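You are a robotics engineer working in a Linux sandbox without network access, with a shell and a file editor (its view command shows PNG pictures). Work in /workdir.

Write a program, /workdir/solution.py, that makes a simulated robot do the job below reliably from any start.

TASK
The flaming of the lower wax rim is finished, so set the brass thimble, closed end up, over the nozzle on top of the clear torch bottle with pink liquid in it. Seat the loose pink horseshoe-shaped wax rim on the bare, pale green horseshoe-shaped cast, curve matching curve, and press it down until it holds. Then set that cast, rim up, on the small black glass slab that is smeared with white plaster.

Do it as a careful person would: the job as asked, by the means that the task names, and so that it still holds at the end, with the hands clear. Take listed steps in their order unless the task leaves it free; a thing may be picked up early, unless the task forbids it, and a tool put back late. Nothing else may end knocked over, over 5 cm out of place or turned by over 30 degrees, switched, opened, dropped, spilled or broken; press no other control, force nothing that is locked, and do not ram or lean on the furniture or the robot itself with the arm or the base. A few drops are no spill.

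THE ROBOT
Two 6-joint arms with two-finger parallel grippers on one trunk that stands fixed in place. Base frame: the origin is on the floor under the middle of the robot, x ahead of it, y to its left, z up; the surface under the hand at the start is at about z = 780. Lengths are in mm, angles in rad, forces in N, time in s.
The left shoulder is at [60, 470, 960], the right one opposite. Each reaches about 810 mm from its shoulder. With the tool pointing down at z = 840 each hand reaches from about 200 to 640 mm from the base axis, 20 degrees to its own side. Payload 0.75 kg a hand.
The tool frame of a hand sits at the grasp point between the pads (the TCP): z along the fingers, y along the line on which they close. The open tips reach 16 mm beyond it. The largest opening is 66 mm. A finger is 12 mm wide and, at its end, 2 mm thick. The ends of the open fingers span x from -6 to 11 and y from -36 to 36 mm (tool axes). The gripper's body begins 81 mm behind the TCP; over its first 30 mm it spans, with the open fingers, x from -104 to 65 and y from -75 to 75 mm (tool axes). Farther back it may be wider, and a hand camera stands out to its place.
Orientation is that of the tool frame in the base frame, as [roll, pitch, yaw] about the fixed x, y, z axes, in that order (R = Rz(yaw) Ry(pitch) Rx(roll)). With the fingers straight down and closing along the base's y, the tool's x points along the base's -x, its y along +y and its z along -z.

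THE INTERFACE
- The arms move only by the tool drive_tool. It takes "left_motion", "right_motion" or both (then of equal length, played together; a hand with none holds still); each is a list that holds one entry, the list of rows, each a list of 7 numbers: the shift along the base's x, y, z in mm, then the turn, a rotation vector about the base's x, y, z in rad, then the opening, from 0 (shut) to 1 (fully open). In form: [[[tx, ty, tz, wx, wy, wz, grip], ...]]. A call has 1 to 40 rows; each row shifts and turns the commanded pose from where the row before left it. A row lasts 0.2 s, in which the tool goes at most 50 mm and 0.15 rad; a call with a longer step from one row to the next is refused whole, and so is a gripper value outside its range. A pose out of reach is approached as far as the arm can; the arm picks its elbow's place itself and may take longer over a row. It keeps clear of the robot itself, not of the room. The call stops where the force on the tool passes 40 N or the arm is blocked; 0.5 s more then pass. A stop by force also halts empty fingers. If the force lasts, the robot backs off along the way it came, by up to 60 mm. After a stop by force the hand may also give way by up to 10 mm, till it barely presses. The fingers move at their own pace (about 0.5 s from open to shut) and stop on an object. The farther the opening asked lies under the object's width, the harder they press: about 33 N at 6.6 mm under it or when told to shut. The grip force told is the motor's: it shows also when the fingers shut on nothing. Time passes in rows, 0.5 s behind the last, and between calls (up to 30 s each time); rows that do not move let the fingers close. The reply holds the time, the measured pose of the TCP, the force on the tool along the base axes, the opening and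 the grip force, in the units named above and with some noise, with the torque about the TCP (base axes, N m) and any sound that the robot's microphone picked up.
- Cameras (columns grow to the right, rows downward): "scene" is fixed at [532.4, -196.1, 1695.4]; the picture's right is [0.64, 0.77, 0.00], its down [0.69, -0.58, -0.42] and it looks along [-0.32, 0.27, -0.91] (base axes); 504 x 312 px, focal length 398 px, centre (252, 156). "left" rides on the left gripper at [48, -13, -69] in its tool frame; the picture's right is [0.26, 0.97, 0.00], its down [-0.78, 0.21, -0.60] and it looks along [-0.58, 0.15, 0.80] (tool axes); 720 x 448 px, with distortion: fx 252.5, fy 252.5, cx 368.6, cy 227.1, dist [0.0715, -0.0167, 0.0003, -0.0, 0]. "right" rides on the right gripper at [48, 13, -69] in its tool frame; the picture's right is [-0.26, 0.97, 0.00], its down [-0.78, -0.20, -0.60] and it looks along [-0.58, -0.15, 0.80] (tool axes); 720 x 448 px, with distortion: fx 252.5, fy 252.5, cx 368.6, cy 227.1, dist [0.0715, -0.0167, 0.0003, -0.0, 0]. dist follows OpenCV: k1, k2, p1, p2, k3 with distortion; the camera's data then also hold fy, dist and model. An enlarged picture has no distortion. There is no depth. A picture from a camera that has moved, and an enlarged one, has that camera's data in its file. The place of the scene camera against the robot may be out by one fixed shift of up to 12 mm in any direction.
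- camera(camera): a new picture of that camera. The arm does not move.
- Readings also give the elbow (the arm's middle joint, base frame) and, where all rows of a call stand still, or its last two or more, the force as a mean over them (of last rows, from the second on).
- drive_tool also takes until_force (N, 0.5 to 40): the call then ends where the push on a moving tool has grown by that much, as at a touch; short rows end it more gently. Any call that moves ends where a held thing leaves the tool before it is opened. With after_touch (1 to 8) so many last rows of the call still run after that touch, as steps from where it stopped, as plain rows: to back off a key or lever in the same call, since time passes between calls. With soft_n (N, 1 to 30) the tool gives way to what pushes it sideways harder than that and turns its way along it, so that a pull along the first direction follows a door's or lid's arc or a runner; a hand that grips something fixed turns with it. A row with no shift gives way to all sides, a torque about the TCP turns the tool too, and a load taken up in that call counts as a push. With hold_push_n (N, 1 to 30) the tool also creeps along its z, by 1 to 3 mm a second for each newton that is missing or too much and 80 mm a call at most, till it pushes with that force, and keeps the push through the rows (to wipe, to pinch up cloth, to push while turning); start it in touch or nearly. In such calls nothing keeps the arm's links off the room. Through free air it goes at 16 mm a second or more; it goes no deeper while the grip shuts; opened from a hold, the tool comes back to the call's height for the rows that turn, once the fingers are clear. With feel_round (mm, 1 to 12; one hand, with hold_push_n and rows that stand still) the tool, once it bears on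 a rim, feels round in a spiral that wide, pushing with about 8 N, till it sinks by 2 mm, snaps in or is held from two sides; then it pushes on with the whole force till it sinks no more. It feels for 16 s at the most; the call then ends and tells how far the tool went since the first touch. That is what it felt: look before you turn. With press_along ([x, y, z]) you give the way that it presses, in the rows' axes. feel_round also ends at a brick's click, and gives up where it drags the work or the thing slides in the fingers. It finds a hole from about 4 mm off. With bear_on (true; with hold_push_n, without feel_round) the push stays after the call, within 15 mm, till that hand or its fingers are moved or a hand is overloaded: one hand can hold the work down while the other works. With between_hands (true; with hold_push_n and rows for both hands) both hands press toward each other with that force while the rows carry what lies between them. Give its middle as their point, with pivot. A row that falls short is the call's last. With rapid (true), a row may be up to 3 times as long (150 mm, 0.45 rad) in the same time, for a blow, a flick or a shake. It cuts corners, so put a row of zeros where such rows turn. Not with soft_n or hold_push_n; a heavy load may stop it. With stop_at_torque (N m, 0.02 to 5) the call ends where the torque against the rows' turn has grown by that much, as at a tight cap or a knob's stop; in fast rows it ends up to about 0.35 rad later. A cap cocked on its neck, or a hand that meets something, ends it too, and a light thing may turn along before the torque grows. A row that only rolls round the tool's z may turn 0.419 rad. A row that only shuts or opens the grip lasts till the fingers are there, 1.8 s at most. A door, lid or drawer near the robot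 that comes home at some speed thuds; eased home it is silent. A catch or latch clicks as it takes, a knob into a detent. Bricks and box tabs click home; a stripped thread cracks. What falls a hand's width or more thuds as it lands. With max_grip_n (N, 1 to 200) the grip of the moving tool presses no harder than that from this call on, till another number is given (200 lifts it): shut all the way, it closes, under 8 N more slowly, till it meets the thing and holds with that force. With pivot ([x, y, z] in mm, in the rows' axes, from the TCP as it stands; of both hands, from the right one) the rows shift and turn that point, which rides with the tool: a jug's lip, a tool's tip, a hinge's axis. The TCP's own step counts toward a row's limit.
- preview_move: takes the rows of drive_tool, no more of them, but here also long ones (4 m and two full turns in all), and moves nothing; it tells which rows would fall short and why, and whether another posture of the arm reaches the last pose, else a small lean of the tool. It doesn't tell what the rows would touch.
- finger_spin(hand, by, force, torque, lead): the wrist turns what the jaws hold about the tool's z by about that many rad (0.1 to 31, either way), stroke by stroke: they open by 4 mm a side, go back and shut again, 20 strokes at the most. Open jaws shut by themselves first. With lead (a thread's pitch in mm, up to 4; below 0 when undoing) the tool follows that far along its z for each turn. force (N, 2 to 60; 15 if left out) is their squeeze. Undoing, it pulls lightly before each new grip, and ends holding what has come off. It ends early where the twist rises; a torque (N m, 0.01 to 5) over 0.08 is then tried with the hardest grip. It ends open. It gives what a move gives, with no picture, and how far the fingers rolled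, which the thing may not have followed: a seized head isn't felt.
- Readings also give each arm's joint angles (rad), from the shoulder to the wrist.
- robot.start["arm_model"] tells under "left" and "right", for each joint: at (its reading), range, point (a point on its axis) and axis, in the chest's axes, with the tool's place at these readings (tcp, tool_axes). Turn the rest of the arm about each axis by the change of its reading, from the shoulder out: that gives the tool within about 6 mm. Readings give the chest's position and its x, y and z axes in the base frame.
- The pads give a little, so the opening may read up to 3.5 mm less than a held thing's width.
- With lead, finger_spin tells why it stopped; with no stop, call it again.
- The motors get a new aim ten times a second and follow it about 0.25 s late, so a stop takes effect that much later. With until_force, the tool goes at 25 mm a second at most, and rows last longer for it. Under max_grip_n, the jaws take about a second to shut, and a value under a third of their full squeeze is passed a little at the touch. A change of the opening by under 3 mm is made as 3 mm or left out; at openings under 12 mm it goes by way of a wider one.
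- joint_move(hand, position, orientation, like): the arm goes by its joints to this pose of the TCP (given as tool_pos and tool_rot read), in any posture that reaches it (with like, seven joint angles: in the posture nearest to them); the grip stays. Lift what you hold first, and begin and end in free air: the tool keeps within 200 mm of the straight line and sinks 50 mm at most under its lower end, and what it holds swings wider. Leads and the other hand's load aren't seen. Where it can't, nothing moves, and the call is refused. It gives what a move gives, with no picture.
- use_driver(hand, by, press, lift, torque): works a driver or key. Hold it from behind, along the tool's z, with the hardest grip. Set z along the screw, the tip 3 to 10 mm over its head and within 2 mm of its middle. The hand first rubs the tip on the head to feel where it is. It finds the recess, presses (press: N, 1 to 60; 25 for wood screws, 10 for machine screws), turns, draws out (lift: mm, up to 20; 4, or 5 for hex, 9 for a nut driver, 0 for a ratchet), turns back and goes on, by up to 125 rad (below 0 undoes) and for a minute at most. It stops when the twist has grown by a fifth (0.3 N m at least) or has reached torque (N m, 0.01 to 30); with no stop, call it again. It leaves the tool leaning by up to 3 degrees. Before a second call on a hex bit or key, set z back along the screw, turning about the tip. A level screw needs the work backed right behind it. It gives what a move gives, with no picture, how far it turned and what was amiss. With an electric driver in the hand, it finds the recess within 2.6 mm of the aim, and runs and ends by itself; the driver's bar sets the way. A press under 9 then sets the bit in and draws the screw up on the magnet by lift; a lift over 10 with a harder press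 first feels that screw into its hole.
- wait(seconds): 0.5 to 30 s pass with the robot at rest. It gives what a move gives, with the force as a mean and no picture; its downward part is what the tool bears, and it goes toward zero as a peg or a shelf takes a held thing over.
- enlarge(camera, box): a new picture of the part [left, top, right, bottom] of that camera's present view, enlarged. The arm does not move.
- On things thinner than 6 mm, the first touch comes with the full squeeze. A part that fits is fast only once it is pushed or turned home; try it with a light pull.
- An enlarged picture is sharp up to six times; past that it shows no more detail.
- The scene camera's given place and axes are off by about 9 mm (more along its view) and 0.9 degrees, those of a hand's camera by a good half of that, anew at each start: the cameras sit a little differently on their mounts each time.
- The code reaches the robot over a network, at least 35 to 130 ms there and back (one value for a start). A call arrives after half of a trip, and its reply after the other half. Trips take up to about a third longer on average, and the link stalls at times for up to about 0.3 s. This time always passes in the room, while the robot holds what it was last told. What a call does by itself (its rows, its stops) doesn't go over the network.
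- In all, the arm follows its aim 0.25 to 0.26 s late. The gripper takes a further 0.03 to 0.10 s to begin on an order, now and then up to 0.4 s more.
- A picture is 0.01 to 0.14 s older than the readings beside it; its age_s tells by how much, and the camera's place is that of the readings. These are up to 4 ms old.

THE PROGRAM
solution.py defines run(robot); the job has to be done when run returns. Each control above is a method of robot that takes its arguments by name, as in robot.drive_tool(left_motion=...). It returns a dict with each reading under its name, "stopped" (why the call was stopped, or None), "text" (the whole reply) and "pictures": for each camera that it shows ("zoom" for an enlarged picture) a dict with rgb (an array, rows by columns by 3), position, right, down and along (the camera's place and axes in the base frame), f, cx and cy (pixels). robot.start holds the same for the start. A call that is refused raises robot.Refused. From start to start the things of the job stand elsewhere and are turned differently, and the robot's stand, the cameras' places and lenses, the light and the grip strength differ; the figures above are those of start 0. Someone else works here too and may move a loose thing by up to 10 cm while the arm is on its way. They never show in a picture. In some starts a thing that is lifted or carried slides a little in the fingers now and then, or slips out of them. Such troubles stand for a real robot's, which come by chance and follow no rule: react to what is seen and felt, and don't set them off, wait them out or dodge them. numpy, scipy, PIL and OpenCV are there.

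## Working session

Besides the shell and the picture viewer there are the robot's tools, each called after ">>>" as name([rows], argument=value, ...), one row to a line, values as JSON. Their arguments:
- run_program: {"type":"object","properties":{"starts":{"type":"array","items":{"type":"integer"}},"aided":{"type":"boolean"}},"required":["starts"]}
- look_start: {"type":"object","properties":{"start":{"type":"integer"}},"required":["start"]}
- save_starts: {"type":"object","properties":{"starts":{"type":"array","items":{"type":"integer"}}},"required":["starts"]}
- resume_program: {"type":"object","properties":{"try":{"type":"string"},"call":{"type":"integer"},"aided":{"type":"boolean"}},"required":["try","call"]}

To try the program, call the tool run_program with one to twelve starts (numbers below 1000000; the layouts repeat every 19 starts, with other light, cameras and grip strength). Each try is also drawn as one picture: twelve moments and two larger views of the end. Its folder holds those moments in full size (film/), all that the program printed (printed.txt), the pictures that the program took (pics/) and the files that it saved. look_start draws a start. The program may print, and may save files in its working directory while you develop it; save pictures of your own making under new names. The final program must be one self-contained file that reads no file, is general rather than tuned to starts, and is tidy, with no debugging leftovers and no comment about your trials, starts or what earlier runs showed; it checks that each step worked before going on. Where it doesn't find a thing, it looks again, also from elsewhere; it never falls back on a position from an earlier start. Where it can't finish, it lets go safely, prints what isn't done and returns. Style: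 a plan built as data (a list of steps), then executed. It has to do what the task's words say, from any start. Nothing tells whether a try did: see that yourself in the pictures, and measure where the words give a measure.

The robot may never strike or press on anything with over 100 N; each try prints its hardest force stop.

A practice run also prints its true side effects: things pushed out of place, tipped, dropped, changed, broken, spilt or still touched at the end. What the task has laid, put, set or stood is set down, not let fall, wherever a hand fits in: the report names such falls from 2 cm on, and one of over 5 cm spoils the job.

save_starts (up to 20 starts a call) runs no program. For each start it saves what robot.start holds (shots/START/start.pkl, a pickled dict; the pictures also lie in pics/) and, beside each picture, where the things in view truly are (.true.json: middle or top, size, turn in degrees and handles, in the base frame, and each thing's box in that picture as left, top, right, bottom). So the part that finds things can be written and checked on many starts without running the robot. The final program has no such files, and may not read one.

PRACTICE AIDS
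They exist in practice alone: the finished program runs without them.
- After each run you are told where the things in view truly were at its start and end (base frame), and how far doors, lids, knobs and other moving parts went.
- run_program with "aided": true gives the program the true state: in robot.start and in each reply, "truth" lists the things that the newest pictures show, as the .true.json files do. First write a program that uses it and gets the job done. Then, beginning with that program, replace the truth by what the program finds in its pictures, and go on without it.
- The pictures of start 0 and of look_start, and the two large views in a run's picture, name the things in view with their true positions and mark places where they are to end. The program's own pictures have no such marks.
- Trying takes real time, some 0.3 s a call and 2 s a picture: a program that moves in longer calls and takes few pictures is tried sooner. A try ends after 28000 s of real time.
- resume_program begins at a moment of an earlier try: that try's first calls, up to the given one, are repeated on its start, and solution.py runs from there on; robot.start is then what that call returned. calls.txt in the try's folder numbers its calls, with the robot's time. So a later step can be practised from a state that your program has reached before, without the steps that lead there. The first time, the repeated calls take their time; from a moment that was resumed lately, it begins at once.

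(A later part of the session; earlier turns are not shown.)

```bash
cd /workdir && cat src/g_hand.py src/h_bench.py
```

```text
# ------------------------------------------------------------------ driving a hand

# How far a pose may be off: mm along, then rad about, its axes.
STANCE = (0.5, 0.5, 0.4, 0.003, 0.003, 0.002)
MOUNT = (2.8, 3.3, 6.2, 0.006, 0.006, 0.007)
SCENE_MOUNT = (6.0, 6.0, 11.0, 0.011, 0.011, 0.013)
FINGER_FIT = (0.3, 0.3, 0.3, 0.004, 0.004, 0.004)
RESTING = (100.0, 100.0, 0.3, 0.004, 0.004, 1.0)
FALLEN = (100.0, 100.0, 6.0, 0.16, 0.16, 1.0)
GRIPPED = (3.0, 0.8, 3.0, 0.03, 0.15, 0.05)
TWISTED = (4.0, 4.0, 4.0, 0.2, 0.2, 0.2)
SET_DOWN = (4.0, 4.0, 3.0, 0.08, 0.08, 0.1)
JOINED = (1.0, 1.0, 1.2, 0.025, 0.025, 0.025)


class Trouble(Exception):
    """Something went otherwise than planned; its weight tells how much patience that takes."""

    def __init__(self, message, weight=1):
        super().__init__(message)
        self.weight = weight


class Ear:
    """Remembers the last sound of a push fit: a snap as it goes home, a pop as it comes apart."""

    def __init__(self):
        self.last = None

    def listen(self, reply):
        heard = " ".join(line for line in reply["text"].splitlines() if line.startswith("heard"))
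        self.last = [self.last, *re.findall("snap|pop", heard)][-1]


class Hand:
    """One arm: where it truly is, and how to drive it through the dead band that friction gives each joint."""

    DEAD_BAND = np.array([0.003, 0.017, 0.0085, 0.002, 0.0045, 0.0035])
    SAG = np.array([0.003, -0.004, 0.0, -0.004, -0.016, 0.002])
    STIFFNESS = np.array([150.0, 170.0, 170.0, 50.0, 50.0, 50.0]) * 1000
    LIFT = np.array([0, -1 / 450, 0, 0, 0, 0])
    MAX_SHIFT, MAX_TURN, MAX_ROWS = 45.0, 0.14, 40

    def __init__(self, robot, side, ear):
        self.robot, self.side, self.ear, self.sign = robot, side, ear, 1 if side == "left" else -1
        self.kinematics = Kinematics(robot.start["arm_model"][side], np.array(robot.start["chest position"]))
        self.read(robot.start)
        self.aim, self.bias, self.sense = self.told.copy(), np.zeros(6), np.zeros(6)
        if tilt_of(self.told @ DOWNWARD) < 0.03:
            self.aim[:3, :3], self.bias = pointing(yaw_of(self.told @ DOWNWARD)), -self.SAG
        self.band, self.grip, self.opening, self.load = self.DEAD_BAND.copy(), 1.0, FULL_OPENING, None
        self.errors, self.stance, self.stance_joints = JointErrors(), Unknown(np.eye(4), STANCE), self.joints

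    def read(self, reply):
        self.reply = reply
        rotation = Rotation.from_euler("xyz", reply[self.side + "_tool_rot"]).as_matrix()
        self.told = frame(reply[self.side + "_tool_pos"], rotation)
        self.width, self.squeeze = reply[self.side + "_grip_width"], reply[self.side + "_finger_force"]
        coarse = np.array(reply[self.side + "_joint angles"])[Kinematics.JOINTS]
        fine = self.kinematics.solve(self.told)
        self.joints = fine if fine is not None and np.abs(fine - coarse).max() < 0.006 else coarse

    def chain(self):
        return [Posture(self.kinematics, self.errors, self.joints), self.stance]

    @property
    def pose(self):
        return follow_chain(self.chain())[0]

    def pose_at(self, joints):
        return self.kinematics.forward(joints + self.errors.angles) @ self.stance.pose

    def joints_for(self, pose):
        joints = self.kinematics.solve(pose @ inverse(self.stance.pose))
        return None if joints is None else joints - self.errors.angles

    def new_stance(self):
        """Allows for a small error of its own in each posture from which a picture is taken."""
        if np.abs(self.joints - self.stance_joints).max() > 0.001:
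            self.stance, self.stance_joints = Unknown(np.eye(4), STANCE), self.joints

    def send(self, commands, **options):
        """Plays commanded joint angles, one set to a row; tells whether the arm went through them all."""
        rows, last = [], self.aim
        for aim in map(self.kinematics.forward, commands):
            shift, spin = aim[:3, 3] - last[:3, 3], turn_vector(aim[:3, :3] @ last[:3, :3].T)
            count = int(max(np.linalg.norm(shift) / self.MAX_SHIFT, np.linalg.norm(spin) / self.MAX_TURN)) + 1
            rows += [[float(v) for v in np.r_[shift / count, spin / count, self.grip]]] * count
            last = aim
        for first in range(0, len(rows), self.MAX_ROWS):
            self.read(self.robot.drive_tool(**{self.side + "_motion": [rows[first:first + self.MAX_ROWS]]}, **options))
            self.ear.listen(self.reply)
            if self.reply["stopped"] or "out of reach" in self.reply["text"]:
                LOG("STOP", self.reply["stopped"], self.told[:3, 3])
                self.aim, self.bias, self.sense = self.told, np.zeros(6), np.zeros(6)
                return False
        self.aim = last
        return True

    def follow(self, path, touching=False):
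        """Takes the joints through a path, and learns from where they end unless the hand may touch something."""
        start, commands = self.joints, []
        for last, joints in zip([start] + path, path):
            self.sense = np.where(np.abs(joints - last) > 0.0008, np.sign(joints - last), self.sense)
            commands.append(joints - self.bias + self.sense * self.band)
        if not self.send(commands):
            raise Trouble(self.reply["stopped"] or f"the {self.side} arm fell short")
        miss = self.joints - path[-1]
        LOG("follow", self.side, len(path), (self.joints - start) * 1000, miss * 1000, (self.told - self.kinematics.forward(path[-1]))[:3, 3])
        if not touching:
            far = np.abs(self.joints - start).max() > 0.25
            self.bias = self.bias + (1.0 if far else 0.45) * miss
            self.band = np.maximum(self.band - (0.0 if far else 0.06) * self.sense * miss, 0)

    def line(self, goal, stride):
        """Joint angles along the straight way to a pose."""
        start = self.pose
        shift, spin = goal[:3, 3] - start[:3, 3], turn_vector(goal[:3, :3] @ start[:3, :3].T)
        count = int(max(np.linalg.norm(shift) / stride, np.linalg.norm(spin) / 0.1)) + 1
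        path = [self.joints_for(frame(start[:3, 3] + shift * share, turn(spin * share) @ start[:3, :3]))
                for share in np.arange(1, count + 1) / count]
        if any(joints is None for joints in path):
            raise Trouble(f"the {self.side} arm cannot reach that far")
        return path

    def glide(self, goal, stride=10.0, touching=False):
        self.follow(self.line(goal, stride), touching)

    def swing(self, start, goal, stride=30.0):
        """Joint angles between two postures, easing in and out, so that the tool's reach and height change evenly."""
        arm, path, bends = self.kinematics, [], 0.01 * np.eye(6)[1:3]
        length = np.linalg.norm((arm.forward(goal) - arm.forward(start))[:3, 3])
        count = int(1.4 * max(length / stride, np.abs(goal - start).max() / 0.13)) + 2
        first, last = arm.reach(start), arm.reach(goal)
        for share in (1 - np.cos(np.linspace(0, math.pi, count + 1)[1:])) / 2:
            joints = start + (goal - start) * share
            reach = arm.reach(joints)
            slopes = np.column_stack([arm.reach(joints + bend) - reach for bend in bends])
            path.append(joints + np.linalg.solve(slopes, first + (last - first) * share - reach) @ bends)
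        return path

    def lower(self, goal):
        """Comes down to a pose and aims a little past it, so that its load comes to rest; if held up, it eases off."""
        self.glide(goal, 4.0, touching=True)
        LOG("touch", 0, (self.pose - goal)[:3, 3], self.reply[self.side + "_wrist_force"])
        past = self.line(raised(goal, -2.8), math.inf)[-1] + self.sense * self.band
        self.send([(past if self.pose[2, 3] < goal[2, 3] + 4.5 else self.joints) - self.bias] * 2)
        LOG("touch", 3, (self.pose - goal)[:3, 3], self.reply[self.side + "_wrist_force"])

    def press(self, point, forces):
        """Bears straight down on a point with ever more of the forces until there is a snap, then eases off."""
        leverage = self.kinematics.twists(self.joints).T @ np.r_[-UP, np.cross(point, -UP)] / self.STIFFNESS
        rest, last, self.sense = self.joints - self.bias, 0.0, np.zeros(6)

        def ramp(start, end):
            return self.send([rest + force * leverage + self.band * np.tanh(2 * force * leverage / self.band)
                              for force in np.r_[np.linspace(start, end, 5)[1:], end]])

        for force in forces:
            if self.ear.last == "snap":
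                break
            if not ramp(last, force):
                return
            last = force
            LOG("press", force, self.pose[:3, 3], self.reply[self.side + "_wrist_force"], self.width, self.squeeze)
        ramp(last, 0.0)

    def move_fingers(self, grip, force, done):
        """Moves the fingers while the arm rests."""
        self.grip, self.sense, rest = grip, np.zeros(6), self.joints - self.bias
        for _ in range(6):
            self.send([rest] * 4, max_grip_n=force)
            if done():
                break

    def open(self, opening=None):
        """Opens the fingers so far, or as far as they were before they shut."""
        self.opening = opening or self.opening
        if abs(self.width - self.opening) > 3 or self.grip == 0:
            self.move_fingers(self.opening / FULL_OPENING, 200, lambda: abs(self.width - self.opening) < 3)

    def release(self):
        """Opens the fingers and draws them back."""
        self.open()
        self.glide(backed(self.pose, 55.0))

    def shut(self, width, force):
        """Shuts the fingers with a force on something of about that width."""
        self.load = (width, force)
        self.move_fingers(0.0, force, lambda: self.squeeze > 0.6 * force or self.width < 0.6 * width)

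    def holding(self):
        """Whether the shut fingers have their load; if they have gone slack on it, they are shut again first."""
        width, force = self.load
        if self.squeeze < 0.3 * force and self.width > 0.6 * width:
            self.shut(width, force)
        return self.squeeze > 0.3 * force and 0.6 * width < self.width < width + 8


# ------------------------------------------------------------------ keeping track of the bench

class Thing:
    """Something with a model, which lies on the bench or rides on a hand or on another thing."""

    def __init__(self, name, model):
        self.name, self.model, self.bulk = name, model, bulk(model)
        self.bearer, self.place, self.play, self.hints = None, None, RESTING, []

    def base(self):
        return self.bearer.chain() if self.bearer else []

    def chain(self):
        return self.base() + [self.place]

    @property
    def pose(self):
        return follow_chain(self.chain())[0]

    def rides_on(self, other):
        return self.bearer is other or isinstance(self.bearer, Thing) and self.bearer.rides_on(other)

    def fresh_place(self, relative):
        """A place on its bearer that is as yet unconfirmed; in a hand, it is the fingers that limit the play."""
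        return Unknown(relative, self.play, inverse(relative) if isinstance(self.bearer, Hand) else np.eye(4))

    def loose_axes(self):
        """The axes about which it may have turned: the line between the pads, the vertical or, after a fall, any."""
        if isinstance(self.bearer, Hand):
            return [self.place.pose[1, :3]]
        level = [turn(UP * angle)[0] for angle in np.radians((0, 45, 90, 135)) if self.play is FALLEN]
        return [UP, *level] if self.model.turn_step else []

    def assume(self, pose, bearer=None, play=RESTING):
        """Takes it to be at a pose from now on, give or take the play."""
        self.bearer, self.play = bearer, play
        self.place = self.fresh_place(inverse(follow_chain(self.base())[0]) @ pose)


class Camera:
    """One of the robot's cameras, fixed in the room or riding on a hand."""

    def __init__(self, robot, name, hand=None):
        self.robot, self.name, self.hand = robot, name, hand
        data = robot.start["pictures"][name]
        self.lens, told = Picture(data), told_place(data)
        self.mount = Unknown(inverse(hand.told) @ told, MOUNT) if hand else Unknown(told, SCENE_MOUNT)
        self.fingers = Unknown(DOWNWARD, FINGER_FIT)
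        bench = Chart(inverse(told) @ frame((380, 0, TABLE)), 400, 8).points()[:, 35:66].reshape(-1, 3)
        pixels = self.lens.project(bench)
        pixels = pixels[self.lens.shows(pixels, self.blocked(self.lens, 8.0))]
        self.grey = np.exp([np.median(sample(colour, pixels[None])) for colour in self.lens.colours])

    def chain(self):
        return (self.hand.chain() if self.hand else []) + [self.mount]

    def blocked(self, picture, margin):
        """Mask of the pixels that the fingers hide, with a margin in mm."""
        mask = picture.blank()
        if self.hand:
            fingers(self.hand.width).parts[0].solid.cover(picture, inverse(self.mount.pose) @ self.fingers.pose, mask)
        return grown(mask, margin * picture.focal[0] / 100)

    def shot(self, data):
        if self.hand:
            self.hand.new_stance()
        return Shot(self, self.chain(), Picture(data, self.grey))

    def wide(self):
        return self.shot(self.robot.camera(camera=self.name)["pictures"][self.name])

    def close_up(self, things, margin):
        """An enlarged picture of some things with a margin in mm; a wide one if they are out of view."""
        points = np.vstack([apply(relation(self.chain(), thing.chain())[0], thing.bulk) for thing in things])
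        pixels, margin = self.lens.project(points), margin * self.lens.focal[0] / max(np.median(points[:, 2]), 50.0)
        low, high = np.maximum(pixels.min(0) - margin, 0), np.minimum(pixels.max(0) + margin, self.lens.size)
        if (high - low).min() < 16:
            return self.wide()
        return self.shot(self.robot.enlarge(camera=self.name, box=[int(v) for v in (*low, *high)])["pictures"]["zoom"])


Shot = namedtuple("Shot", "camera chain picture")
Find = namedtuple("Find", "merit contrast place fit")


def grown(mask, pixels):
    return cv2.dilate(mask, np.ones((2 * int(pixels) + 3,) * 2, np.uint8))


def on_bench(points, margin):
    return np.abs(points[..., 0] - 410) < 230 - margin


def distance(pose, thing):
    """How far the middle of a thing is from the camera in whose frame its pose is given."""
    return np.linalg.norm(apply(pose, UP * thing.model.level))


class Bench:
    """Finds the things in pictures and keeps their places up to date."""

    FAIR, GOOD, SURE = 0.45, 0.68, 0.85
    SMALL_TURNS = (-0.1, 0.1, -0.2, 0.2, -0.33, 0.33, -0.5, 0.5)

    def __init__(self, things):
        self.things, self.survey = things, Survey()

    def calibrate(self, shot):
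        """Finds how a hand's camera sits from the fingertips in its picture; tells whether they showed well."""
        camera, picture, model = shot.camera, shot.picture, fingers(shot.camera.hand.width)
        guess, spread = self.survey.expect([camera.mount], [camera.fingers])
        tips = [tube[0].mean(0) for tube in model.parts[0].solid.tubes]

        def fit_tips(pose, reaches):
            elsewhere = picture.blank() + 1
            for column, row in picture.project(apply(pose, tips)):
                cv2.circle(elsewhere, (int(column), int(row)), int(0.44 * picture.focal[0]), 0, cv2.FILLED)
            return trace(picture, elsewhere, model, pose, guess, spread, reaches)

        shifts = itertools.product((-4, 4), (-4, 4), (-9, 0, 9))
        rough = [fit_tips(frame(shift) @ guess, (8, 8, 5, 3.5)).pose for shift in shifts]
        fit = max((fit_tips(pose, (3, 2, 1.2, 1.2, *[0.8] * 5)) for pose in rough), key=lambda each: each.agreement)
        LOG('fingers', camera.name, fit.agreement, fit.length, self.survey.surprise([camera.mount], [camera.fingers], fit))
        if fit.agreement > self.GOOD:
            self.survey.add([camera.mount], [camera.fingers], fit)
        return fit.agreement > self.GOOD

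    @staticmethod
    def hidden(camera, eye, picture, thing, poses):
        """Mask of what hides a thing: the fingers and what stands higher, or level with it and nearer.

        The poses of the things are in the frame of the camera, whose own pose is the eye.
        """
        mask = picture.blank()
        for other, pose in poses.items():
            higher = eye[2, :3] @ (pose - poses[thing])[:3, 3]
            if pose[2, 3] > 0 and (higher > 3 or higher > -3 and distance(pose, other) < distance(poses[thing], thing)):
                for part in other.model.parts:
                    part.solid.cover(picture, pose, mask)
        return grown(mask, picture.focal[0] / 150) | camera.blocked(picture, 1.2)

    def in_view(self, camera, tool, thing):
        """The length of a thing's outline that a hand's camera would see from a tool pose."""
        eyes = [pose @ camera.mount.pose for pose in (tool, camera.hand.pose)]
        poses = {other: inverse(eyes[other.rides_on(camera.hand)]) @ other.pose for other in self.things if other.place}
        mask = self.hidden(camera, eyes[0], camera.lens, thing, poses)
        return sum(part.solid.outline(camera.lens, poses[thing], mask)[2].sum() for part in thing.model.parts)

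    def examine(self, shot, thing, place, turns=(), reach=0.0):
        """Fits a thing at a place, or within reach of it in the best of some turns and, if it is held, depths."""
        guess, spread = self.survey.expect(shot.chain, thing.base() + [place])
        if guess[2, 3] < 20 or abs(inverse(guess)[2, 3] - thing.model.level) < 10:
            return Find(0.0, 0.0, place, None)
        poses = {other: relation(shot.chain, other.chain())[0] for other in self.things if other.place}
        eye, contrast, pose = follow_chain(shot.chain)[0], 0.0, guess
        hidden = self.hidden(shot.camera, eye, shot.picture, thing, {**poses, thing: guess})
        if reach:
            trials, plane = [guess @ frame(rotation=turn(by)) for by in turns], guess @ frame(UP * thing.model.level)
            if isinstance(thing.bearer, Hand):
                plane = frame(plane[:3, 3])
                trials = [frame(unit(plane[:3, 3]) * depth) @ trial for trial in trials for depth in (0, -8, 8)]
            contrast, pose = match(shot.picture, hidden, thing.model, trials, plane, reach)
        if reach and thing.bearer is None:
            found = eye @ pose
            place = thing.fresh_place(upright(*found[:2, 3], place.guess[2, 3], yaw_of(found)))
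            guess, spread = self.survey.expect(shot.chain, [place])
        fit = trace(shot.picture, hidden, thing.model, pose, guess, spread)
        LOG('examine', shot, hidden, thing, fit, contrast)
        return Find(fit.agreement * min(fit.length / 45, 1.0), contrast, place, fit)

    def refit(self, shot, thing, reach=15.0):
        """Fits a thing where it was or, if that is not convincing, within reach of there."""
        place = thing.fresh_place(thing.place.pose)
        find = self.examine(shot, thing, place)
        if find.merit >= self.SURE:
            return find
        turns = [np.zeros(3)] + [axis * angle for axis in thing.loose_axes() for angle in self.SMALL_TURNS]
        return max(find, self.examine(shot, thing, place, turns, reach), key=lambda each: each.merit)

    def likeliest(self, shot, thing, forms):
        """Puts in a thing's place that one of its forms which a picture bears out best."""
        pose, merits, thing.place = thing.pose, {}, None
        for form in forms:
            form.assume(pose, play=FALLEN)
            merits[form], form.place = self.refit(shot, form).merit, None
        LOG("forms", {form.name: round(float(merit), 2) for form, merit in merits.items()})
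        best = max(forms, key=merits.get)
        best.assume(pose, play=FALLEN)
        return best

    def spot(self, shot, thing, reach=15.0, least=FAIR, may_have_moved=True):
        """Looks for a thing about where it was, and takes a good find into the survey."""
        find = self.refit(shot, thing, reach)
        if find.merit < least:
            LOG('reject', thing, shot, find)
            return False
        surprise = self.survey.surprise(shot.chain, thing.chain(), find.fit)
        if surprise > 5:
            if not may_have_moved or find.merit < self.GOOD:
                LOG('reject', thing, shot, find)
                return False
            thing.place = find.place
        self.survey.add(shot.chain, thing.chain(), find.fit)
        LOG('accept', thing, shot, find, surprise)
        return True

    def scan(self, shot, thing, hints):
        """How well a picture shows a thing at the likeliest places on the bench, and at some hinted ones."""
        eye, model = follow_chain(shot.chain)[0], thing.model
        turns = [UP * math.radians(angle) for angle in range(0, 360, model.turn_step or 360)]
        plane = inverse(eye) @ frame((400, 0, TABLE + min(model.level, 40)))
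        places = patches(shot.picture, shot.camera.blocked(shot.picture, 1.2), model, plane,
                         lambda points: on_bench(apply(eye, points), 0.0), 4)
        poses = [upright(x, y, TABLE) for x, y, _ in apply(eye, places)] + [*thing.hints, *hints]
        reach = 55.0 if model is SLAB else 25.0
        finds = [self.examine(shot, thing, thing.fresh_place(pose), turns, reach) for pose in poses]
        return [find for find in finds if on_bench(find.place.pose[:3, 3], 25.0)]

    def forget(self, thing):
        """Gives up the place of a thing and of what rides on it or on a hand, but for a hint where to look again."""
        lost = {other: other.pose for other in self.things if other.place and (other is thing or other.rides_on(thing))}
        for other, pose in lost.items():
            other.hints = [standing(pose)]
            other.bearer, other.place, other.play = None, None, FALLEN if other.bearer else other.play

    def search(self, shots, things, hints):
        """Looks all over some pictures for any of the things; a find counts once an enlarged picture bears it out."""
        finds = [(min(find.contrast, 0.6) * find.merit ** 2, find, shot, thing)
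                 for thing in things for shot in shots for find in self.scan(shot, thing, hints)]
        for score, find, shot, thing in sorted(finds, key=lambda entry: -entry[0])[:3 * len(things)]:
            thing.place = find.place
            LOG("candidate", thing.name, shot.camera.name, score, find.merit, find.place.pose[:2, 3])
            if score > 0.13 and self.spot(shot.camera.close_up([thing], 20.0), thing, least=self.GOOD):
                for other in shots:
                    if other is not shot:
                        self.spot(other, thing, 45.0, may_have_moved=False)
                return True
            thing.place = None
        return False
```

```bash
cd /workdir && cat src/i_room.py src/k_plan.py
```

```text
# ------------------------------------------------------------------ keeping clear of things

class Room:
    """What one hand, with whatever it holds, has to keep clear of; some things it may all but brush."""

    # Boxes in the tool frame: the gripper's body, wrist, drive and camera, and a finger from its inner face outward.
    GRIPPER = np.array([[(-28, -76, -110), (28, 76, -62)], [(-36, -36, -230), (36, 36, -110)],
                        [(-110, -30, -132), (-30, 30, -81)], [(28, -25, -90), (67, 25, -58)]], float)
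    FINGER = np.array([[(-10, 0, 0), (13, 9, 16)], [(-21, 0, -16), (18, 16, 0)], [(-26, 0, -28), (21, 22, -16)],
                       [(-30, 0, -40), (24, 27, -28)], [(-30, 0, -62), (28, 30, -40)]], float)
    CORNERS = np.array([[(k >> axis) & 1 for axis in range(3)] for k in range(8)])
    STAND = np.array([(x, y, z, 8.0) for x, z in ((165, 852), (165, 810), (130, 852)) for y in range(-590, 591, 30)])
    FOREARM = 45.0

    def __init__(self, hand, width, things, other_hands=(), brushed=()):
        self.hand = hand
        finger = self.FINGER + [0, width / 2, 0]
        boxes, balls = [self.GRIPPER, finger, finger * [1, -1, 1]], [self.STAND, *map(self.balls_round, other_hands)]
        self.body, *tips = [np.where(self.CORNERS[:, None], part[:, 1], part[:, 0]).reshape(-1, 3) for part in boxes]
        for thing in things:
            if thing.rides_on(hand):
                points = apply(inverse(hand.pose) @ thing.pose, thing.bulk)
                tips.append(points)
                slices = np.array_split(points[np.argsort(points[:, 0])], 5)
                boxes.append([(part.min(0), part.max(0)) for part in slices])
            elif thing.place:
                radius = -5.0 if thing in brushed else 2.0
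                balls.append(np.column_stack([apply(thing.pose, thing.bulk), np.full(len(thing.bulk), radius)]))
        self.low, self.high = np.sort(np.vstack(boxes), axis=1).swapaxes(0, 1)
        self.balls, self.all_over = np.vstack(balls), np.vstack([self.body, *tips])

    @staticmethod
    def forearm(hand, joints):
        link = hand.kinematics.chain(joints)[2]
        return apply(link, [hand.kinematics.elbow, hand.kinematics.wrist])

    def balls_round(self, hand):
        along = [(0, 0, -20, 65), (-20, 0, -100, 100), (0, 0, -180, 55)]
        gripper = [(*apply(hand.pose, ball[:3]), ball[3]) for ball in along]
        return np.array(gripper + [(*point, 55) for point in np.linspace(*self.forearm(hand, hand.joints), 6)])

    def clearance(self, joints, at_work=False):
        """The least gap in a posture; at work, the fingers and their load may come down to the bench."""
        pose = self.hand.pose_at(joints)
        near = self.balls[np.linalg.norm(self.balls[:, :3] - apply(pose, UP * -90), axis=1) < self.balls[:, 3] + 210]
        points = apply(inverse(pose), near[:, :3])[:, None]
        gaps = np.linalg.norm(np.maximum(np.maximum(self.low - points, points - self.high), 0), axis=2) - near[:, 3:]
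        elbow, wrist = self.forearm(self.hand, joints)
        share = np.clip((self.balls[:, :3] - elbow) @ (wrist - elbow) / self.hand.kinematics.links[1] ** 2, 0, 1)
        arm = np.linalg.norm(self.balls[:, :3] - elbow - np.outer(share, wrist - elbow), axis=1) - self.balls[:, 3]
        lowest = apply(pose, self.body if at_work else self.all_over)[:, 2].min()
        return min(gaps.min(initial=100.0), arm.min() - self.FOREARM, lowest - TABLE)

    def strain(self, joints):
        """How awkward a posture is."""
        if joints is None or joints[2] < 0.55 or joints[4] < 0.22:
            return math.inf
        spare = np.minimum(joints - self.hand.kinematics.limits[:, 0], self.hand.kinematics.limits[:, 1] - joints)
        if spare.min() < 0.1:
            return math.inf
        return (6 * max(1.2 - joints[2], 0) ** 2 + 8 * max(0.65 - joints[4], 0) ** 2 + 0.4 * joints[3] ** 2
                + 0.03 * joints[5] ** 2 + 8 * (np.maximum(0.4 - spare, 0) ** 2).sum())

    def cost(self, pose, bound=math.inf, rise=0.0):
        """How awkward and how tight it is to work at a pose and at some height above it."""
        postures = [self.hand.joints_for(raised(pose, height)) for height in {0.0, rise}]
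        strain = max(map(self.strain, postures))
        if strain >= bound:
            return math.inf
        gap = min(self.clearance(joints, at_work=True) for joints in postures)
        return strain + (max(35 - gap, 0) / 15) ** 2 if gap > 7 else math.inf

    def lifted(self, joints, height):
        """A posture that much higher: straight above if the arm reaches there, else swung up from the shoulder."""
        above = self.hand.joints_for(raised(self.hand.pose_at(joints), height))
        return above if self.strain(above) < math.inf else joints + height * self.hand.LIFT

    def route(self, goal):
        """The lowest way to a posture that keeps clear of everything; near its ends, as clear as they are."""
        hand, start = self.hand, self.hand.joints
        heights = [hand.pose_at(joints)[2, 3] for joints in (start, goal)]
        ends = [(hand.pose_at(joints)[:3, 3], self.clearance(joints)) for joints in (start, goal)]
        least, best = math.inf, None
        for level in (0, *np.arange(min(heights) + 10, 1120, 10)):
            above = [self.lifted(joints, level - height) for joints, height in zip((start, goal), heights)
                     if level > height + 2]
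            legs, lack = list(zip([start, *above], [*above, goal])), 0.0
            for joints in (joints for leg in legs for joints in hand.swing(*leg, 20.0)):
                place = hand.pose_at(joints)[:3, 3]
                wanted = min(25.0, *(gap - 2 + 0.2 * np.linalg.norm((place - end)[:2]) for end, gap in ends))
                lack = max(lack, wanted - self.clearance(joints))
                if lack > least - 1:
                    break
            else:
                least, best = lack, legs
            if least < 1:
                break
        LOG("route", hand.side, max(hand.pose_at(leg[0])[2, 3] for leg in best), -least or 0, ends[0][1], ends[1][1])
        if least > 12:
            raise Trouble(f"the {hand.side} hand has no free way")
        return [joints for leg in best for joints in hand.swing(*leg)]


# ------------------------------------------------------------------ the job

def seats_on_slab():
    """For each turn that has one, the best place at which the cast stands well inside the slab and off the lump."""
    (low, high), seats = (LUMP.min((0, 1))[:2], LUMP.max((0, 1))[:2]), []
    places = np.mgrid[-32:0:2, -18:12:2].reshape(2, -1).T
    for yaw in ALL_ROUND:
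        points = apply(upright(0, 0, 0, yaw), all_points(CAST))
        spread = points[:, :2] + places[:, None]
        edge = (SLAB_SIZE[:2] / 2 - np.abs(spread[:, points[:, 2] < 1])).min((1, 2))
        gap = np.linalg.norm(spread - np.clip(spread, low, high), axis=2).min(1)
        margins = np.minimum(edge, gap)
        if margins.max() > 4.5:
            seats.append(upright(*places[margins.argmax()], SLAB_SIZE[2], yaw))
    return seats


SIDES = (math.pi / 2, -math.pi / 2)
RIM_SEAT = frame((-0.2, -3.5, 14.2))
RIM_UPTURNED = raised(DOWNWARD, 20.6)
ON_ITS_SIDE = Cup(frame((-17.0, 0, 14.45), turn([0, math.pi / 2, 0])), "toppled thimble", math.pi)
ON_ITS_HEAD = Cup(frame((0, 0, 34.0), turn([0, math.pi, 0])), "thimble", 0.0)
MODELS = {"thimble": THIMBLE, "torch": TORCH, "rim": RIM, "cast": CAST, "slab": SLAB}
LATER_MODELS = {"cast with the rim": joined(RIM, RIM_SEAT, CAST), "upturned rim": moved(RIM, RIM_UPTURNED),
                "toppled thimble": tumbled(THIMBLE, ON_ITS_SIDE, level=14.0, turn_step=15),
                "upturned thimble": tumbled(THIMBLE, ON_ITS_HEAD)}


def thimble_grips():
    """Leaning so that the camera sees its side; as a spare, with less opening and leaning either way."""
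    grip = Grip([(UP * 15, heading) for heading in ALL_ROUND], (0.1, 0.0, 0.25, 0.4, 0.55, 0.7), FULL_OPENING, 29.0, 26)
    return [grip], [grip._replace(leans=(0.0, 0.3, 0.6, -0.3, -0.6), opening=46.0, drawback=2.0)]


def tipping(words, thing, height, half_length):
    """The step that takes the tumbled thimble aslant and tips it so far that it settles on its next face."""
    ways, short = [(UP * height, heading) for heading in (0.0, math.pi)], 0.25
    from_above = Grip(ways, (0.0, 0.3, -0.3, 0.6), 50.0, 29.0, 26)
    aslant = [from_above._replace(holds=ways[:1], leans=(-0.6, -0.52, -0.68)),
              from_above._replace(holds=ways[1:], leans=(0.72, 0.62, 0.82))]
    middle = UP * (half_length * math.cos(short) + height * math.sin(short))
    tipped = frame(middle, turn([0, short - math.pi / 2, 0])) @ frame(UP * -height)
    seats = [each @ tipped for each in ANY_TURN]
    return Step(words, thing, "bench", aslant, [from_above], seats, spare_seats=ANY_TURN[2::4])


def arm_holds(seat, station, outward, height):
    """Holds on either arm of a rim in this seat: those that face its ends, and those that face its bend."""
    wall = apply(seat, horseshoe(RIM_CURVE, (-station, station), [(outward, height), (outward + 1, height)]))
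    return [[(middle, angle_about(UP, np.eye(3)[0], outer - middle) + side * np.sign(middle[0]))
             for middle, outer in wall] for side in SIDES]


def rim_grips(seat):
    """Across both arms of a rim that lies in this seat; as a spare, by one arm or the bend. Softly, as wax cracks.

    The pads cover its widest place, since its taper would push it out of them. Fingers that lean far hold it
    higher up, so that the corners of their tips stay off its sloping foot.
    """
    low, high = ([(apply(seat, point), side) for side in SIDES] for point in ((0, 18, 14.8), (0, 15, 17)))
    facing_ends, facing_bend = arm_holds(seat, 0.85, -0.5, 14.8)
    in_bend = [(apply(seat, (0, -15, 14.8)), heading) for heading in (0.0, math.pi)]
    return ([Grip(low, (0.2, 0.05, -0.1, -0.25, -0.4, 0.32), FULL_OPENING, 52.0, 13),
             Grip(high, (0.45, 0.58, 0.7), FULL_OPENING, 52.0, 13, 0.3)],
            [Grip(facing_ends, (0.0, 0.15, 0.3, 0.45, 0.58, -0.2, -0.4, -0.6), 32.0, 12.0, 11, 2.0),
             Grip(facing_bend, (0.0, -0.15, -0.3, 0.2, 0.4, 0.6, 0.75), 32.0, 12.0, 11, 2.0),
             Grip(in_bend, (0.0, 0.2, 0.4, 0.6, -0.2, -0.4), 36.0, 15.0, 11, 3.0)])


def turning_over():
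    """The step in which one hand holds the upturned rim out on edge, and the other takes it by its top.

    The first hand reaches well past the rim's flaring foot, on which it would have no grip.
    """
    past_foot, by_top = (sum(arm_holds(np.eye(4), *place), []) for place in ((0.75, 0.0, 9.0), (0.8, -1.0, 6.0)))
    giver = Grip(past_foot, (0.0, 0.2, -0.2, 0.4, -0.4), 34.0, 12.0, 11, play=TWISTED)
    taker = Grip(by_top, math.pi + np.array([0.0, 0.25, -0.25]), 34.0, 12.0, 11)
    aloft = [frame((WELL_INSIDE + 40, 0, 300), turn([side, 0, 0])) @ each for side in SIDES for each in ANY_TURN[::4]]
    return Step("turn the rim over", "upturned rim", "bench", [taker], [giver],
                [each @ RIM_UPTURNED for each in ANY_TURN], seats_aloft=aloft)


def plan():
    return [
        Step("set the thimble over the torch's nozzle", "thimble", "torch", *thimble_grips(),
             [upright(0, 0, 128.5, yaw) for yaw in ALL_ROUND], (39, 20), (6.0, 0.11),
             remedies=[tipping("lay the thimble on its side", "upturned thimble", 17.0, 14.45),
                       tipping("stand the thimble up", "toppled thimble", 14.45, 17.0)]),
        Step("seat the rim on the cast and press it until it holds", "rim", "cast", *rim_grips(np.eye(4)),
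             [RIM_SEAT], (22, 10), (5.0, 0.065), whole="cast with the rim", remedies=[turning_over()]),
        Step("set the cast on the slab", "cast with the rim", "slab", *rim_grips(RIM_SEAT),
             seats_on_slab(), (22, 12), (7.0, 0.11)),
    ]


def run(robot):
    steps, worker = plan(), Worker(robot, {**MODELS, **LATER_MODELS})
    worker.persist(worker.look_round, MODELS)
    if worker.persist(worker.advance, steps):
        worker.review(steps)
        if worker.persist(worker.advance, steps):
            return
    worker.persist(worker.wind_up, steps)
    for step in steps:
        if step.words not in worker.done:
            print("Not done:", step.words)
```

```bash
cd /workdir && cat src/j_worker.py
```

```text
# ------------------------------------------------------------------ handling the things

# The holds at which the fingers may take a thing (a point and a heading each), their leans with the best first,
# their opening beforehand, the width and the force with which they then hold it, a cost for a poor hold, and
# how far the thing may shift in it.
Grip = namedtuple("Grip", "holds leans opening width force drawback play", defaults=[0.0, GRIPPED])

ALL_ROUND = np.radians(np.arange(0, 360, 15))
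ANY_TURN = [upright(0, 0, 0, yaw) for yaw in ALL_ROUND[::3]]

# A thing goes onto a target, into one of the seats given in the target's frame. It is carried by one of the grips.
# The spare grips and seats serve to set it aside, out of a tight spot. It comes down through the heights in turn;
# the tolerance tells how far beside its seat and how aslant it may end. If the two make a whole, it is pressed home.
# The remedies are steps that right it if it has tumbled. If there are seats aloft, the other hand first holds it
# out there, by a spare grip.
Step = namedtuple("Step", "words thing target grips spare_grips seats heights tolerance whole remedies spare_seats "
                  "seats_aloft", defaults=[[], ANY_TURN, (20,), (20.0, 0.11), None, [], ANY_TURN, []])

PINCH = np.array([1.0, 0.0, 11.0])
SIDESTEPS = [np.zeros(3)] + [turn(UP * angle) @ [radius, 0, 0] for radius in (30, 60) for angle in ALL_ROUND[::3]]
WELL_INSIDE = 345.0
SPARE_SPOTS = [frame((WELL_INSIDE + x, y, 0)) for x in (0, 45) for y in range(-160, 161, 40)]
ELBOW_ROOM = 90.0
LOOKOUTS = [(330, 130, 1030), (450, 250, 1030), (270, 330, 1030)]
PRESS_FORCES = (5, 9, 13, 17, 21, 25)
OFFERS = 2
PATIENCE = 24


class Worker:
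    """Carries out steps, by sight."""

    def __init__(self, robot, models):
        self.robot, self.ear, self.offers = robot, Ear(), 0
        self.parked, self.doubtful, self.done = set(), set(), set()
        self.hands = [Hand(robot, side, self.ear) for side in ("left", "right")]
        self.cameras = {hand: Camera(robot, hand.side, hand) for hand in self.hands}
        self.cameras[None] = Camera(robot, "scene")
        self.things = {name: Thing(name, model) for name, model in {**models, "bench": BENCH}.items()}
        self.things["bench"].assume(frame(UP * TABLE), play=FINGER_FIT)
        self.bench = Bench(list(self.things.values()))
        self.first_shots = [camera.shot(robot.start["pictures"][camera.name]) for camera in self.cameras.values()]

    def look_round(self, names):
        """Calibrates the hands' cameras and looks for the things in the pictures of the start."""
        for hand, shot in zip(self.hands, self.first_shots):
            if not self.bench.calibrate(shot):
                self.park(hand)
                self.bench.calibrate(shot.camera.wide())
        for name in names:
            self.bench.search(self.first_shots, [self.things[name]], ())

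    # ---- moving about

    def room(self, hand, ignored=(), width=None, brushed=()):
        things = [thing for thing in self.bench.things if thing not in ignored]
        return Room(hand, width or hand.width, things, brushed=brushed)

    def travel(self, hand, pose):
        others = [other for other in self.hands if other is not hand]
        self.parked.discard(hand)
        hand.follow(Room(hand, hand.width, self.bench.things, others).route(hand.joints_for(pose)))

    def rise(self, hand, level):
        height = level - hand.pose[2, 3]
        if height > 5:
            hand.follow(hand.swing(hand.joints, self.room(hand).lifted(hand.joints, height)))

    def park(self, hand):
        if hand not in self.parked:
            self.travel(hand, frame((230, 330 * hand.sign, 1050), pointing(-0.6 * hand.sign)))
            self.parked.add(hand)

    def go_alone(self, hand, pose):
        for other in self.hands:
            if other is not hand:
                self.park(other)
        self.travel(hand, pose)

    def come_to_view(self, hand, pose, thing):
        """Goes to a pose, or so far beside it that the camera sees the thing well."""
        room, camera = self.room(hand), self.cameras[hand]
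        steps = [step for step in SIDESTEPS if step[0] > -1 or pose[0, 3] + step[0] > WELL_INSIDE]
        costs = [(room.cost(frame(step) @ pose), step) for step in steps]
        views = [(self.bench.in_view(camera, frame(step) @ pose, thing), cost, step)
                 for cost, step in costs if cost < math.inf]
        if not views:
            raise Trouble(f"the {hand.side} hand cannot get near the {thing.name}")
        most = max(seen for seen, _, _ in views) + 1.0
        merits = [min(seen / most, 0.85) - 0.05 * cost - 0.003 * np.linalg.norm(step) for seen, cost, step in views]
        _, _, step = views[np.argmax(merits)]
        LOG("view", thing.name, step, most)
        go = self.travel if thing.bearer in self.hands else self.go_alone
        go(hand, frame(step) @ pose)

    # ---- looking

    def locate(self, things, hints=()):
        """Searches for any of the things: from where the hands are, then from higher up, then from elsewhere."""
        for level in (TABLE + 90, TABLE + 230):
            for hand in self.hands:
                self.rise(hand, level)
            if self.bench.search([camera.wide() for camera in self.cameras.values()], things, hints):
                return True
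        for x, y, z in LOOKOUTS:
            for hand in self.hands:
                self.go_alone(hand, frame((x, y * hand.sign, z), pointing(-0.5 * hand.sign, 0.55)))
                if self.bench.search([self.cameras[hand].wide(), self.cameras[None].wide()], things, hints):
                    return True
        return False

    def inspect(self, thing, forms):
        """Looks from near by how and in which form a thing lies; at a cup's end, to tell which way round it is."""
        cup, middle, views = thing.model.cup, apply(thing.pose, UP * thing.model.level), []
        for hand in self.hands:
            room = self.room(hand)
            for heading, lean in itertools.product(ALL_ROUND[::2], (0.2, 0.5)):
                pose = backed(frame(middle, pointing(heading, lean)), 90.0)
                sight = unit(middle - (pose @ self.cameras[hand].mount.pose)[:3, 3])
                facing = abs(sight @ ((thing.pose @ cup.frame)[:3, 2] if cup else UP))
                views.append((room.cost(pose) - 12 * min(facing, 0.7), hand, pose))
        cost, hand, pose = min(views, key=lambda view: view[0])
        if cost == math.inf:
            self.bench.forget(thing)
            raise Trouble(f"no hand can get near the {thing.name}")
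        self.go_alone(hand, pose)
        shot = self.cameras[hand].close_up([thing], 20.0)
        thing = thing if cup else self.bench.likeliest(shot, thing, forms)
        if not self.bench.spot(shot, thing, least=self.bench.GOOD):
            self.bench.forget(thing)
            raise Trouble(f"the {thing.name} is not where it was")
        self.doubtful.clear()
        if cup and wrong_way_round(shot.picture, relation(shot.chain, thing.chain())[0] @ cup.frame):
            pose = thing.pose @ upright(0, 0, 0, cup.turn)
            self.bench.forget(thing)
            self.things[cup.reverse].assume(pose, play=FALLEN)

    def find_both(self, step):
        """Finds whichever of a step's two things is missing; one may lie on the other, or have tumbled."""
        thing, target, seat = self.things[step.thing], self.things[step.target], step.seats[0]
        tumbled_forms = [self.things[remedy.thing] for remedy in step.remedies]
        for forms, other, link in (([thing, *tumbled_forms], target, seat), ([target], thing, inverse(seat))):
            if not any(form.place for form in forms):
                self.doubtful.update(form for form in forms if len(forms) > 1 or form.play is FALLEN)
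                hints = [other.pose @ link] if other.place and not other.bearer else []
                if not self.locate(forms, [hint for hint in hints if hint[2, 3] > TABLE - 5]):
                    raise Trouble(f"the {forms[0].name} is nowhere to be seen", PATIENCE // 3)
            for form in forms:
                if form.place and form in self.doubtful:
                    self.inspect(form, forms)

    def look(self, hand, *things):
        """Fits anew those of the things that a hand's camera should see; gives those that it did see."""
        camera = self.cameras[hand]
        if hand.grip == 0 and not hand.holding():
            raise Trouble(f"the {hand.side} hand has lost its hold")
        if self.ear.last == "pop":
            raise Trouble("a joint has popped apart")
        things = [thing for thing in things if self.bench.in_view(camera, hand.pose, thing) > 60]
        shot = things and camera.close_up(things, 16.0)
        seen = [thing for thing in things if self.bench.spot(shot, thing)]
        for thing in things:
            if thing not in seen and thing.bearer is not hand:
                if thing.bearer not in self.hands:
                    self.bench.forget(thing)
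                raise Trouble(f"the {thing.name} is not where it was")
        return seen

    def align(self, hand, goal, things, tolerance):
        """Glides to a goal that is worked out anew after each look at the things."""
        for _ in range(4):
            hand.glide(goal())
            self.look(hand, *things)
            miss = difference(inverse(hand.pose) @ goal())
            LOG("align", miss * [1, 1, 1, 57, 57, 57])
            if np.abs(miss * [1, 1, 0.6, 25, 25, 25]).max() < tolerance:
                return

    def seated(self, step):
        """Whether the thing is in one of its seats."""
        thing, target = self.things[step.thing], self.things[step.target]
        for seat in step.seats:
            miss = inverse(target.pose @ seat) @ thing.pose
            misses = np.abs([np.linalg.norm(miss[:2, 3]), tilt_of(miss), miss[2, 3], yaw_of(miss)])
            if (misses < (*step.tolerance, 3.5, 0.2)).all():
                return True
        return False

    def supports(self, thing):
        """The things on or against which a thing lies, unless they tower over it."""
        own = apply(thing.pose, thing.bulk)
        others = {other: apply(other.pose, other.bulk) for other in self.bench.things if other.place}
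        return [other for other, points in others.items() if other is not thing
                and (cdist(own, points) < 10).any() and points[:, 2].max() < own[:, 2].max() + 15]

    # ---- choosing

    def on_free_bench(self, step):
        """The step with its seats repeated all over the free part of the bench that both hands reach."""
        thing = self.things[step.thing]
        others = [other for other in self.bench.things if other.place and other is not thing]
        taken = np.vstack([apply(other.pose, other.bulk) for other in others])
        free = np.array([np.linalg.norm((taken - spot[:3, 3])[:, :2], axis=1).min(initial=ELBOW_ROOM)
                         * (np.linalg.norm((thing.pose - spot)[:2, 3]) > 30) for spot in SPARE_SPOTS])
        spots = [spot for spot, space in zip(SPARE_SPOTS, free) if space >= 0.9 * free.max()]
        return step._replace(seats=[spot @ seat for spot in spots for seat in step.seats])

    def set_aside(self, step):
        """Sets a step's thing down on the bench, by any of its grips."""
        aside = Step("set aside", step.thing, "bench", step.grips + step.spare_grips, seats=step.spare_seats)
        self.carry_out(self.on_free_bench(aside))

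    def best_seat(self, room, step, grasp, bound=math.inf):
        """The cost of the easiest seat for a thing held in a grasp, and that seat."""
        best = (bound, None)
        for seat in step.seats:
            cost = room.cost(self.things[step.target].pose @ seat @ grasp, best[0], step.heights[0])
            best = (cost, seat) if cost < best[0] else best
        return best

    def best_grasp(self, step):
        """The hand, the grip and the tool's pose in the thing's frame that suit both ends of a step best."""
        thing, target, best = self.things[step.thing], self.things[step.target], (math.inf, None, None, None)
        for grip in step.grips:
            for hand in (each for each in self.hands if each is not thing.bearer):
                fetch = self.room(hand, [thing], grip.opening, self.supports(thing))
                deliver = self.room(hand, [thing, target], grip.opening)
                for lean in grip.leans:
                    grasps = [frame(point, pointing(heading, lean)) @ frame(-PINCH) for point, heading in grip.holds]
                    drawback = grip.drawback + 2 * (lean - grip.leans[0]) ** 2
                    costs = [fetch.cost(thing.pose @ grasp, best[0] - drawback, 40.0) + drawback for grasp in grasps]
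                    for k in np.argsort(costs)[:2]:
                        if costs[k] < best[0]:
                            cost, seat = self.best_seat(deliver, step, grasps[k], best[0] - costs[k])
                            best = best if seat is None else (costs[k] + cost, hand, grip, grasps[k])
        LOG("grasp", best[0], best[1] and (best[1].side, best[2].opening, (thing.pose @ best[3])[:3, 2] * 57))
        return best[1:]

    # ---- skills

    def take(self, hand, thing, grip, grasp):
        """Takes a thing from where it lies or from the other hand."""
        giver = thing.bearer if thing.bearer in self.hands else None
        hand.open(grip.opening)
        self.align(hand, lambda: backed(thing.pose @ grasp, 32.0), [thing], 3.0)
        self.align(hand, lambda: thing.pose @ grasp, [thing], 2.0)
        hand.shut(grip.width, grip.force)
        LOG("width", hand.width, hand.squeeze)
        self.offers, held = 0, hand.holding()
        if held or not giver:
            play = difference(inverse(hand.pose) @ thing.pose @ grasp) * [1, 0, 1, 0, 1, 0]
            thing.assume(hand.pose @ small(play) @ inverse(grasp), hand, grip.play)
        if not held:
            raise Trouble(f"the fingers missed the {thing.name}")
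        if giver:
            giver.release()

    def hold_out(self, step):
        """Holds the thing out for the other hand; gives the step with those holds that are left free."""
        thing, offer = self.things[step.thing], Step("hold out", step.thing, "bench", step.spare_grips,
                                                     seats=step.seats_aloft)
        self.fetch(offer)
        hand, grasp = thing.bearer, inverse(thing.place.pose)
        _, seat = self.best_seat(self.room(hand), offer, grasp)
        if seat is None:
            raise Trouble(f"the {hand.side} hand cannot hold the {thing.name} out")
        self.go_alone(hand, self.things["bench"].pose @ seat @ grasp)
        self.look(hand, thing)
        free = [[hold for hold in grip.holds if math.dist(hold[0], apply(grasp, PINCH)) > 30] for grip in step.grips]
        return step._replace(grips=[grip._replace(holds=holds) for grip, holds in zip(step.grips, free)])

    def set_down(self, hand, step, seat):
        thing, target = self.things[step.thing], self.things[step.target]

        def goal(height):
            return raised(target.pose @ seat @ inverse(thing.place.pose), height)

        self.come_to_view(hand, goal(step.heights[0] + 12), target)
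        self.look(hand, thing, target)
        for height in step.heights:
            self.align(hand, lambda: goal(height), [thing, target], 1.5)
        self.offers += 1
        hand.lower(goal(0))
        self.look(hand, thing, target)
        LOG("rel", difference(inverse(target.pose @ seat) @ thing.pose) * [1, 1, 1, 57, 57, 57])
        if step.target != "bench" and not self.seated(step):
            hand.glide(raised(hand.pose, step.heights[0]))
            raise Trouble(f"the {thing.name} did not come to rest on the {target.name}")

    def pull_test(self, step):
        """Whether the target comes along when the held thing is lifted; if so, they count as a whole from now on."""
        thing, target, whole = (self.things[name] for name in (step.thing, step.target, step.whole))
        hand, lying = thing.bearer, (target.bearer, target.place, target.play)
        height = TABLE + step.seats[0][2, 3] + 18.0 - thing.pose[2, 3]
        if height > 5:
            hand.glide(raised(hand.pose, height))
        target.assume(thing.pose @ inverse(step.seats[0]), thing, JOINED)
        shot = self.cameras[hand].close_up([thing, target], 16.0)
        self.bench.spot(shot, thing)
        if not (hand.holding() and self.bench.spot(shot, target, least=self.bench.GOOD, may_have_moved=False)):
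            target.bearer, target.place, target.play = lying
            return False
        whole.assume(target.pose, hand, GRIPPED)
        self.bench.forget(thing)
        self.done.add(step.words)
        return True

    def fasten(self, hand, step):
        """Presses the held thing home, tries the joint and lets the whole stand."""
        thing, target, whole = (self.things[name] for name in (step.thing, step.target, step.whole))
        hand.press(thing.pose[:3, 3], PRESS_FORCES)
        self.look(hand, thing, target)
        LOG("rel", difference(inverse(target.pose @ step.seats[0]) @ thing.pose) * [1, 1, 1, 57, 57, 57])
        down = hand.pose
        if not self.pull_test(step):
            self.ear.last = None if hand.holding() else self.ear.last
            raise Trouble(f"the {thing.name} does not hold on the {target.name}")
        hand.lower(down)
        whole.assume(standing(whole.pose))
        hand.release()
        self.look(hand, whole)

    def let_go(self, hand, step):
        """Opens the hand, draws it back and looks whether the thing stays in its seat."""
        thing, target = self.things[step.thing], self.things[step.target]
        thing.assume(thing.pose, target, SET_DOWN)
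        hand.release()
        seen = self.look(hand, target, thing)
        LOG("rel", difference(inverse(target.pose) @ thing.pose) * [1, 1, 1, 57, 57, 57])
        if step.target != "bench" and not (thing in seen and self.seated(step)):
            raise Trouble(f"the {thing.name} is not well seated on the {target.name}")

    def fetch(self, step):
        """Takes the thing in the grasp that suits the step, unless it turns out to be in its seat already."""
        thing = self.things[step.thing]
        hand, grip, grasp = self.best_grasp(self.hold_out(step) if step.seats_aloft else step)
        if hand is None and step.spare_grips:
            self.set_aside(step)
            hand, grip, grasp = self.best_grasp(step)
        if hand is None:
            self.bench.forget(thing)
            raise Trouble(f"no hand can take the {thing.name} to the {step.target}", PATIENCE // 6)
        self.come_to_view(hand, backed(thing.pose @ grasp, 70.0), thing)
        if thing in self.look(hand, thing, *self.supports(thing)) and self.seated(step) and not step.whole:
            return
        self.take(hand, thing, grip, grasp)
        if not self.seated(step):
            hand.glide(raised(hand.pose, 25.0))
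            self.look(hand, thing)

    def deliver(self, hand, step):
        """Brings the held thing to the easiest seat, or sets it aside if the grasp will not do."""
        thing, target = self.things[step.thing], self.things[step.target]
        _, seat = self.best_seat(self.room(hand, [target]), step, inverse(thing.place.pose))
        if step.spare_grips and (seat is None or self.offers >= OFFERS):
            self.set_aside(step)
            raise Trouble(f"the {thing.name} has to be taken anew")
        if seat is None:
            raise Trouble(f"the {hand.side} hand cannot set the {thing.name} down")
        self.set_down(hand, step, seat)

    def carry_out(self, step):
        """Does what is left to do of a step."""
        thing = self.things[step.thing]
        if step.whole and thing.bearer in self.hands and self.pull_test(step):
            return
        self.find_both(step)
        for remedy in step.remedies:
            if self.things[remedy.thing].place:
                self.carry_out(self.on_free_bench(remedy))
                self.bench.forget(self.things[remedy.thing])
                raise Trouble(f"the {thing.name} had tumbled")
        if thing.bearer not in self.hands:
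            self.fetch(step)
        if thing.bearer in self.hands:
            hand = thing.bearer
            if not self.seated(step):
                self.deliver(hand, step)
            if step.whole:
                self.fasten(hand, step)
            else:
                self.let_go(hand, step)

    # ---- seeing the job through

    def notice_losses(self):
        """Opens a hand that has lost its hold and lifts it clear."""
        for hand in self.hands:
            if hand.grip == 0 and not hand.holding():
                self.bench.forget(hand)
                hand.open()
                self.rise(hand, hand.pose[2, 3] + 45)

    def come_apart(self, step):
        """Whether a whole has popped apart or is to be seen no more; if so, its parts count singly again."""
        thing, target, whole = (self.things[name] for name in (step.thing, step.target, step.whole))
        if self.ear.last != "pop" and (whole.place or self.locate([whole])):
            return False
        thing.play = target.play = FALLEN
        if whole.bearer in self.hands:
            thing.assume(whole.pose @ step.seats[0], whole.bearer, GRIPPED)
        self.bench.forget(whole)
        thing.hints = target.hints = whole.hints
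        self.ear.last = None
        return True

    def advance(self, steps):
        """Does, in their order, the steps that are not done or have come undone, and draws the hands clear."""
        self.notice_losses()
        for number, step in enumerate(steps):
            if step.whole and step.words in self.done and self.come_apart(step):
                self.done -= {later.words for later in steps[number:]}
        if self.ear.last == "pop":
            self.ear.last = None
        for step in steps:
            if step.words not in self.done:
                self.carry_out(step)
                self.done.add(step.words)
        for hand in self.hands:
            self.park(hand)

    def review(self, steps):
        """Strikes off again each step whose thing the scene camera does not show where it was set."""
        for step in (each for each in steps if not each.whole):
            thing = self.things[step.thing]
            if not self.bench.spot(self.cameras[None].close_up([thing], 20.0), thing):
                self.bench.forget(thing)
            if not (thing.place and self.seated(step)):
                self.done.remove(step.words)

    def wind_up(self, steps):
        """Sets down what a hand still holds and draws the hands clear."""
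        self.notice_losses()
        for step in [each for step in steps for each in (step, *step.remedies)]:
            if self.things[step.thing].bearer in self.hands:
                self.set_aside(step)
        for hand in self.hands:
            self.park(hand)

    def persist(self, action, argument):
        """Repeats an action that runs into trouble; tells whether it came off in the end."""
        patience = PATIENCE
        while patience > 0:
            try:
                action(argument)
                return True
            except (Trouble, self.robot.Refused) as trouble:
                LOG("TROUBLE", trouble)
                print(trouble)
                patience -= trouble.weight if isinstance(trouble, Trouble) else 1
        return False
```

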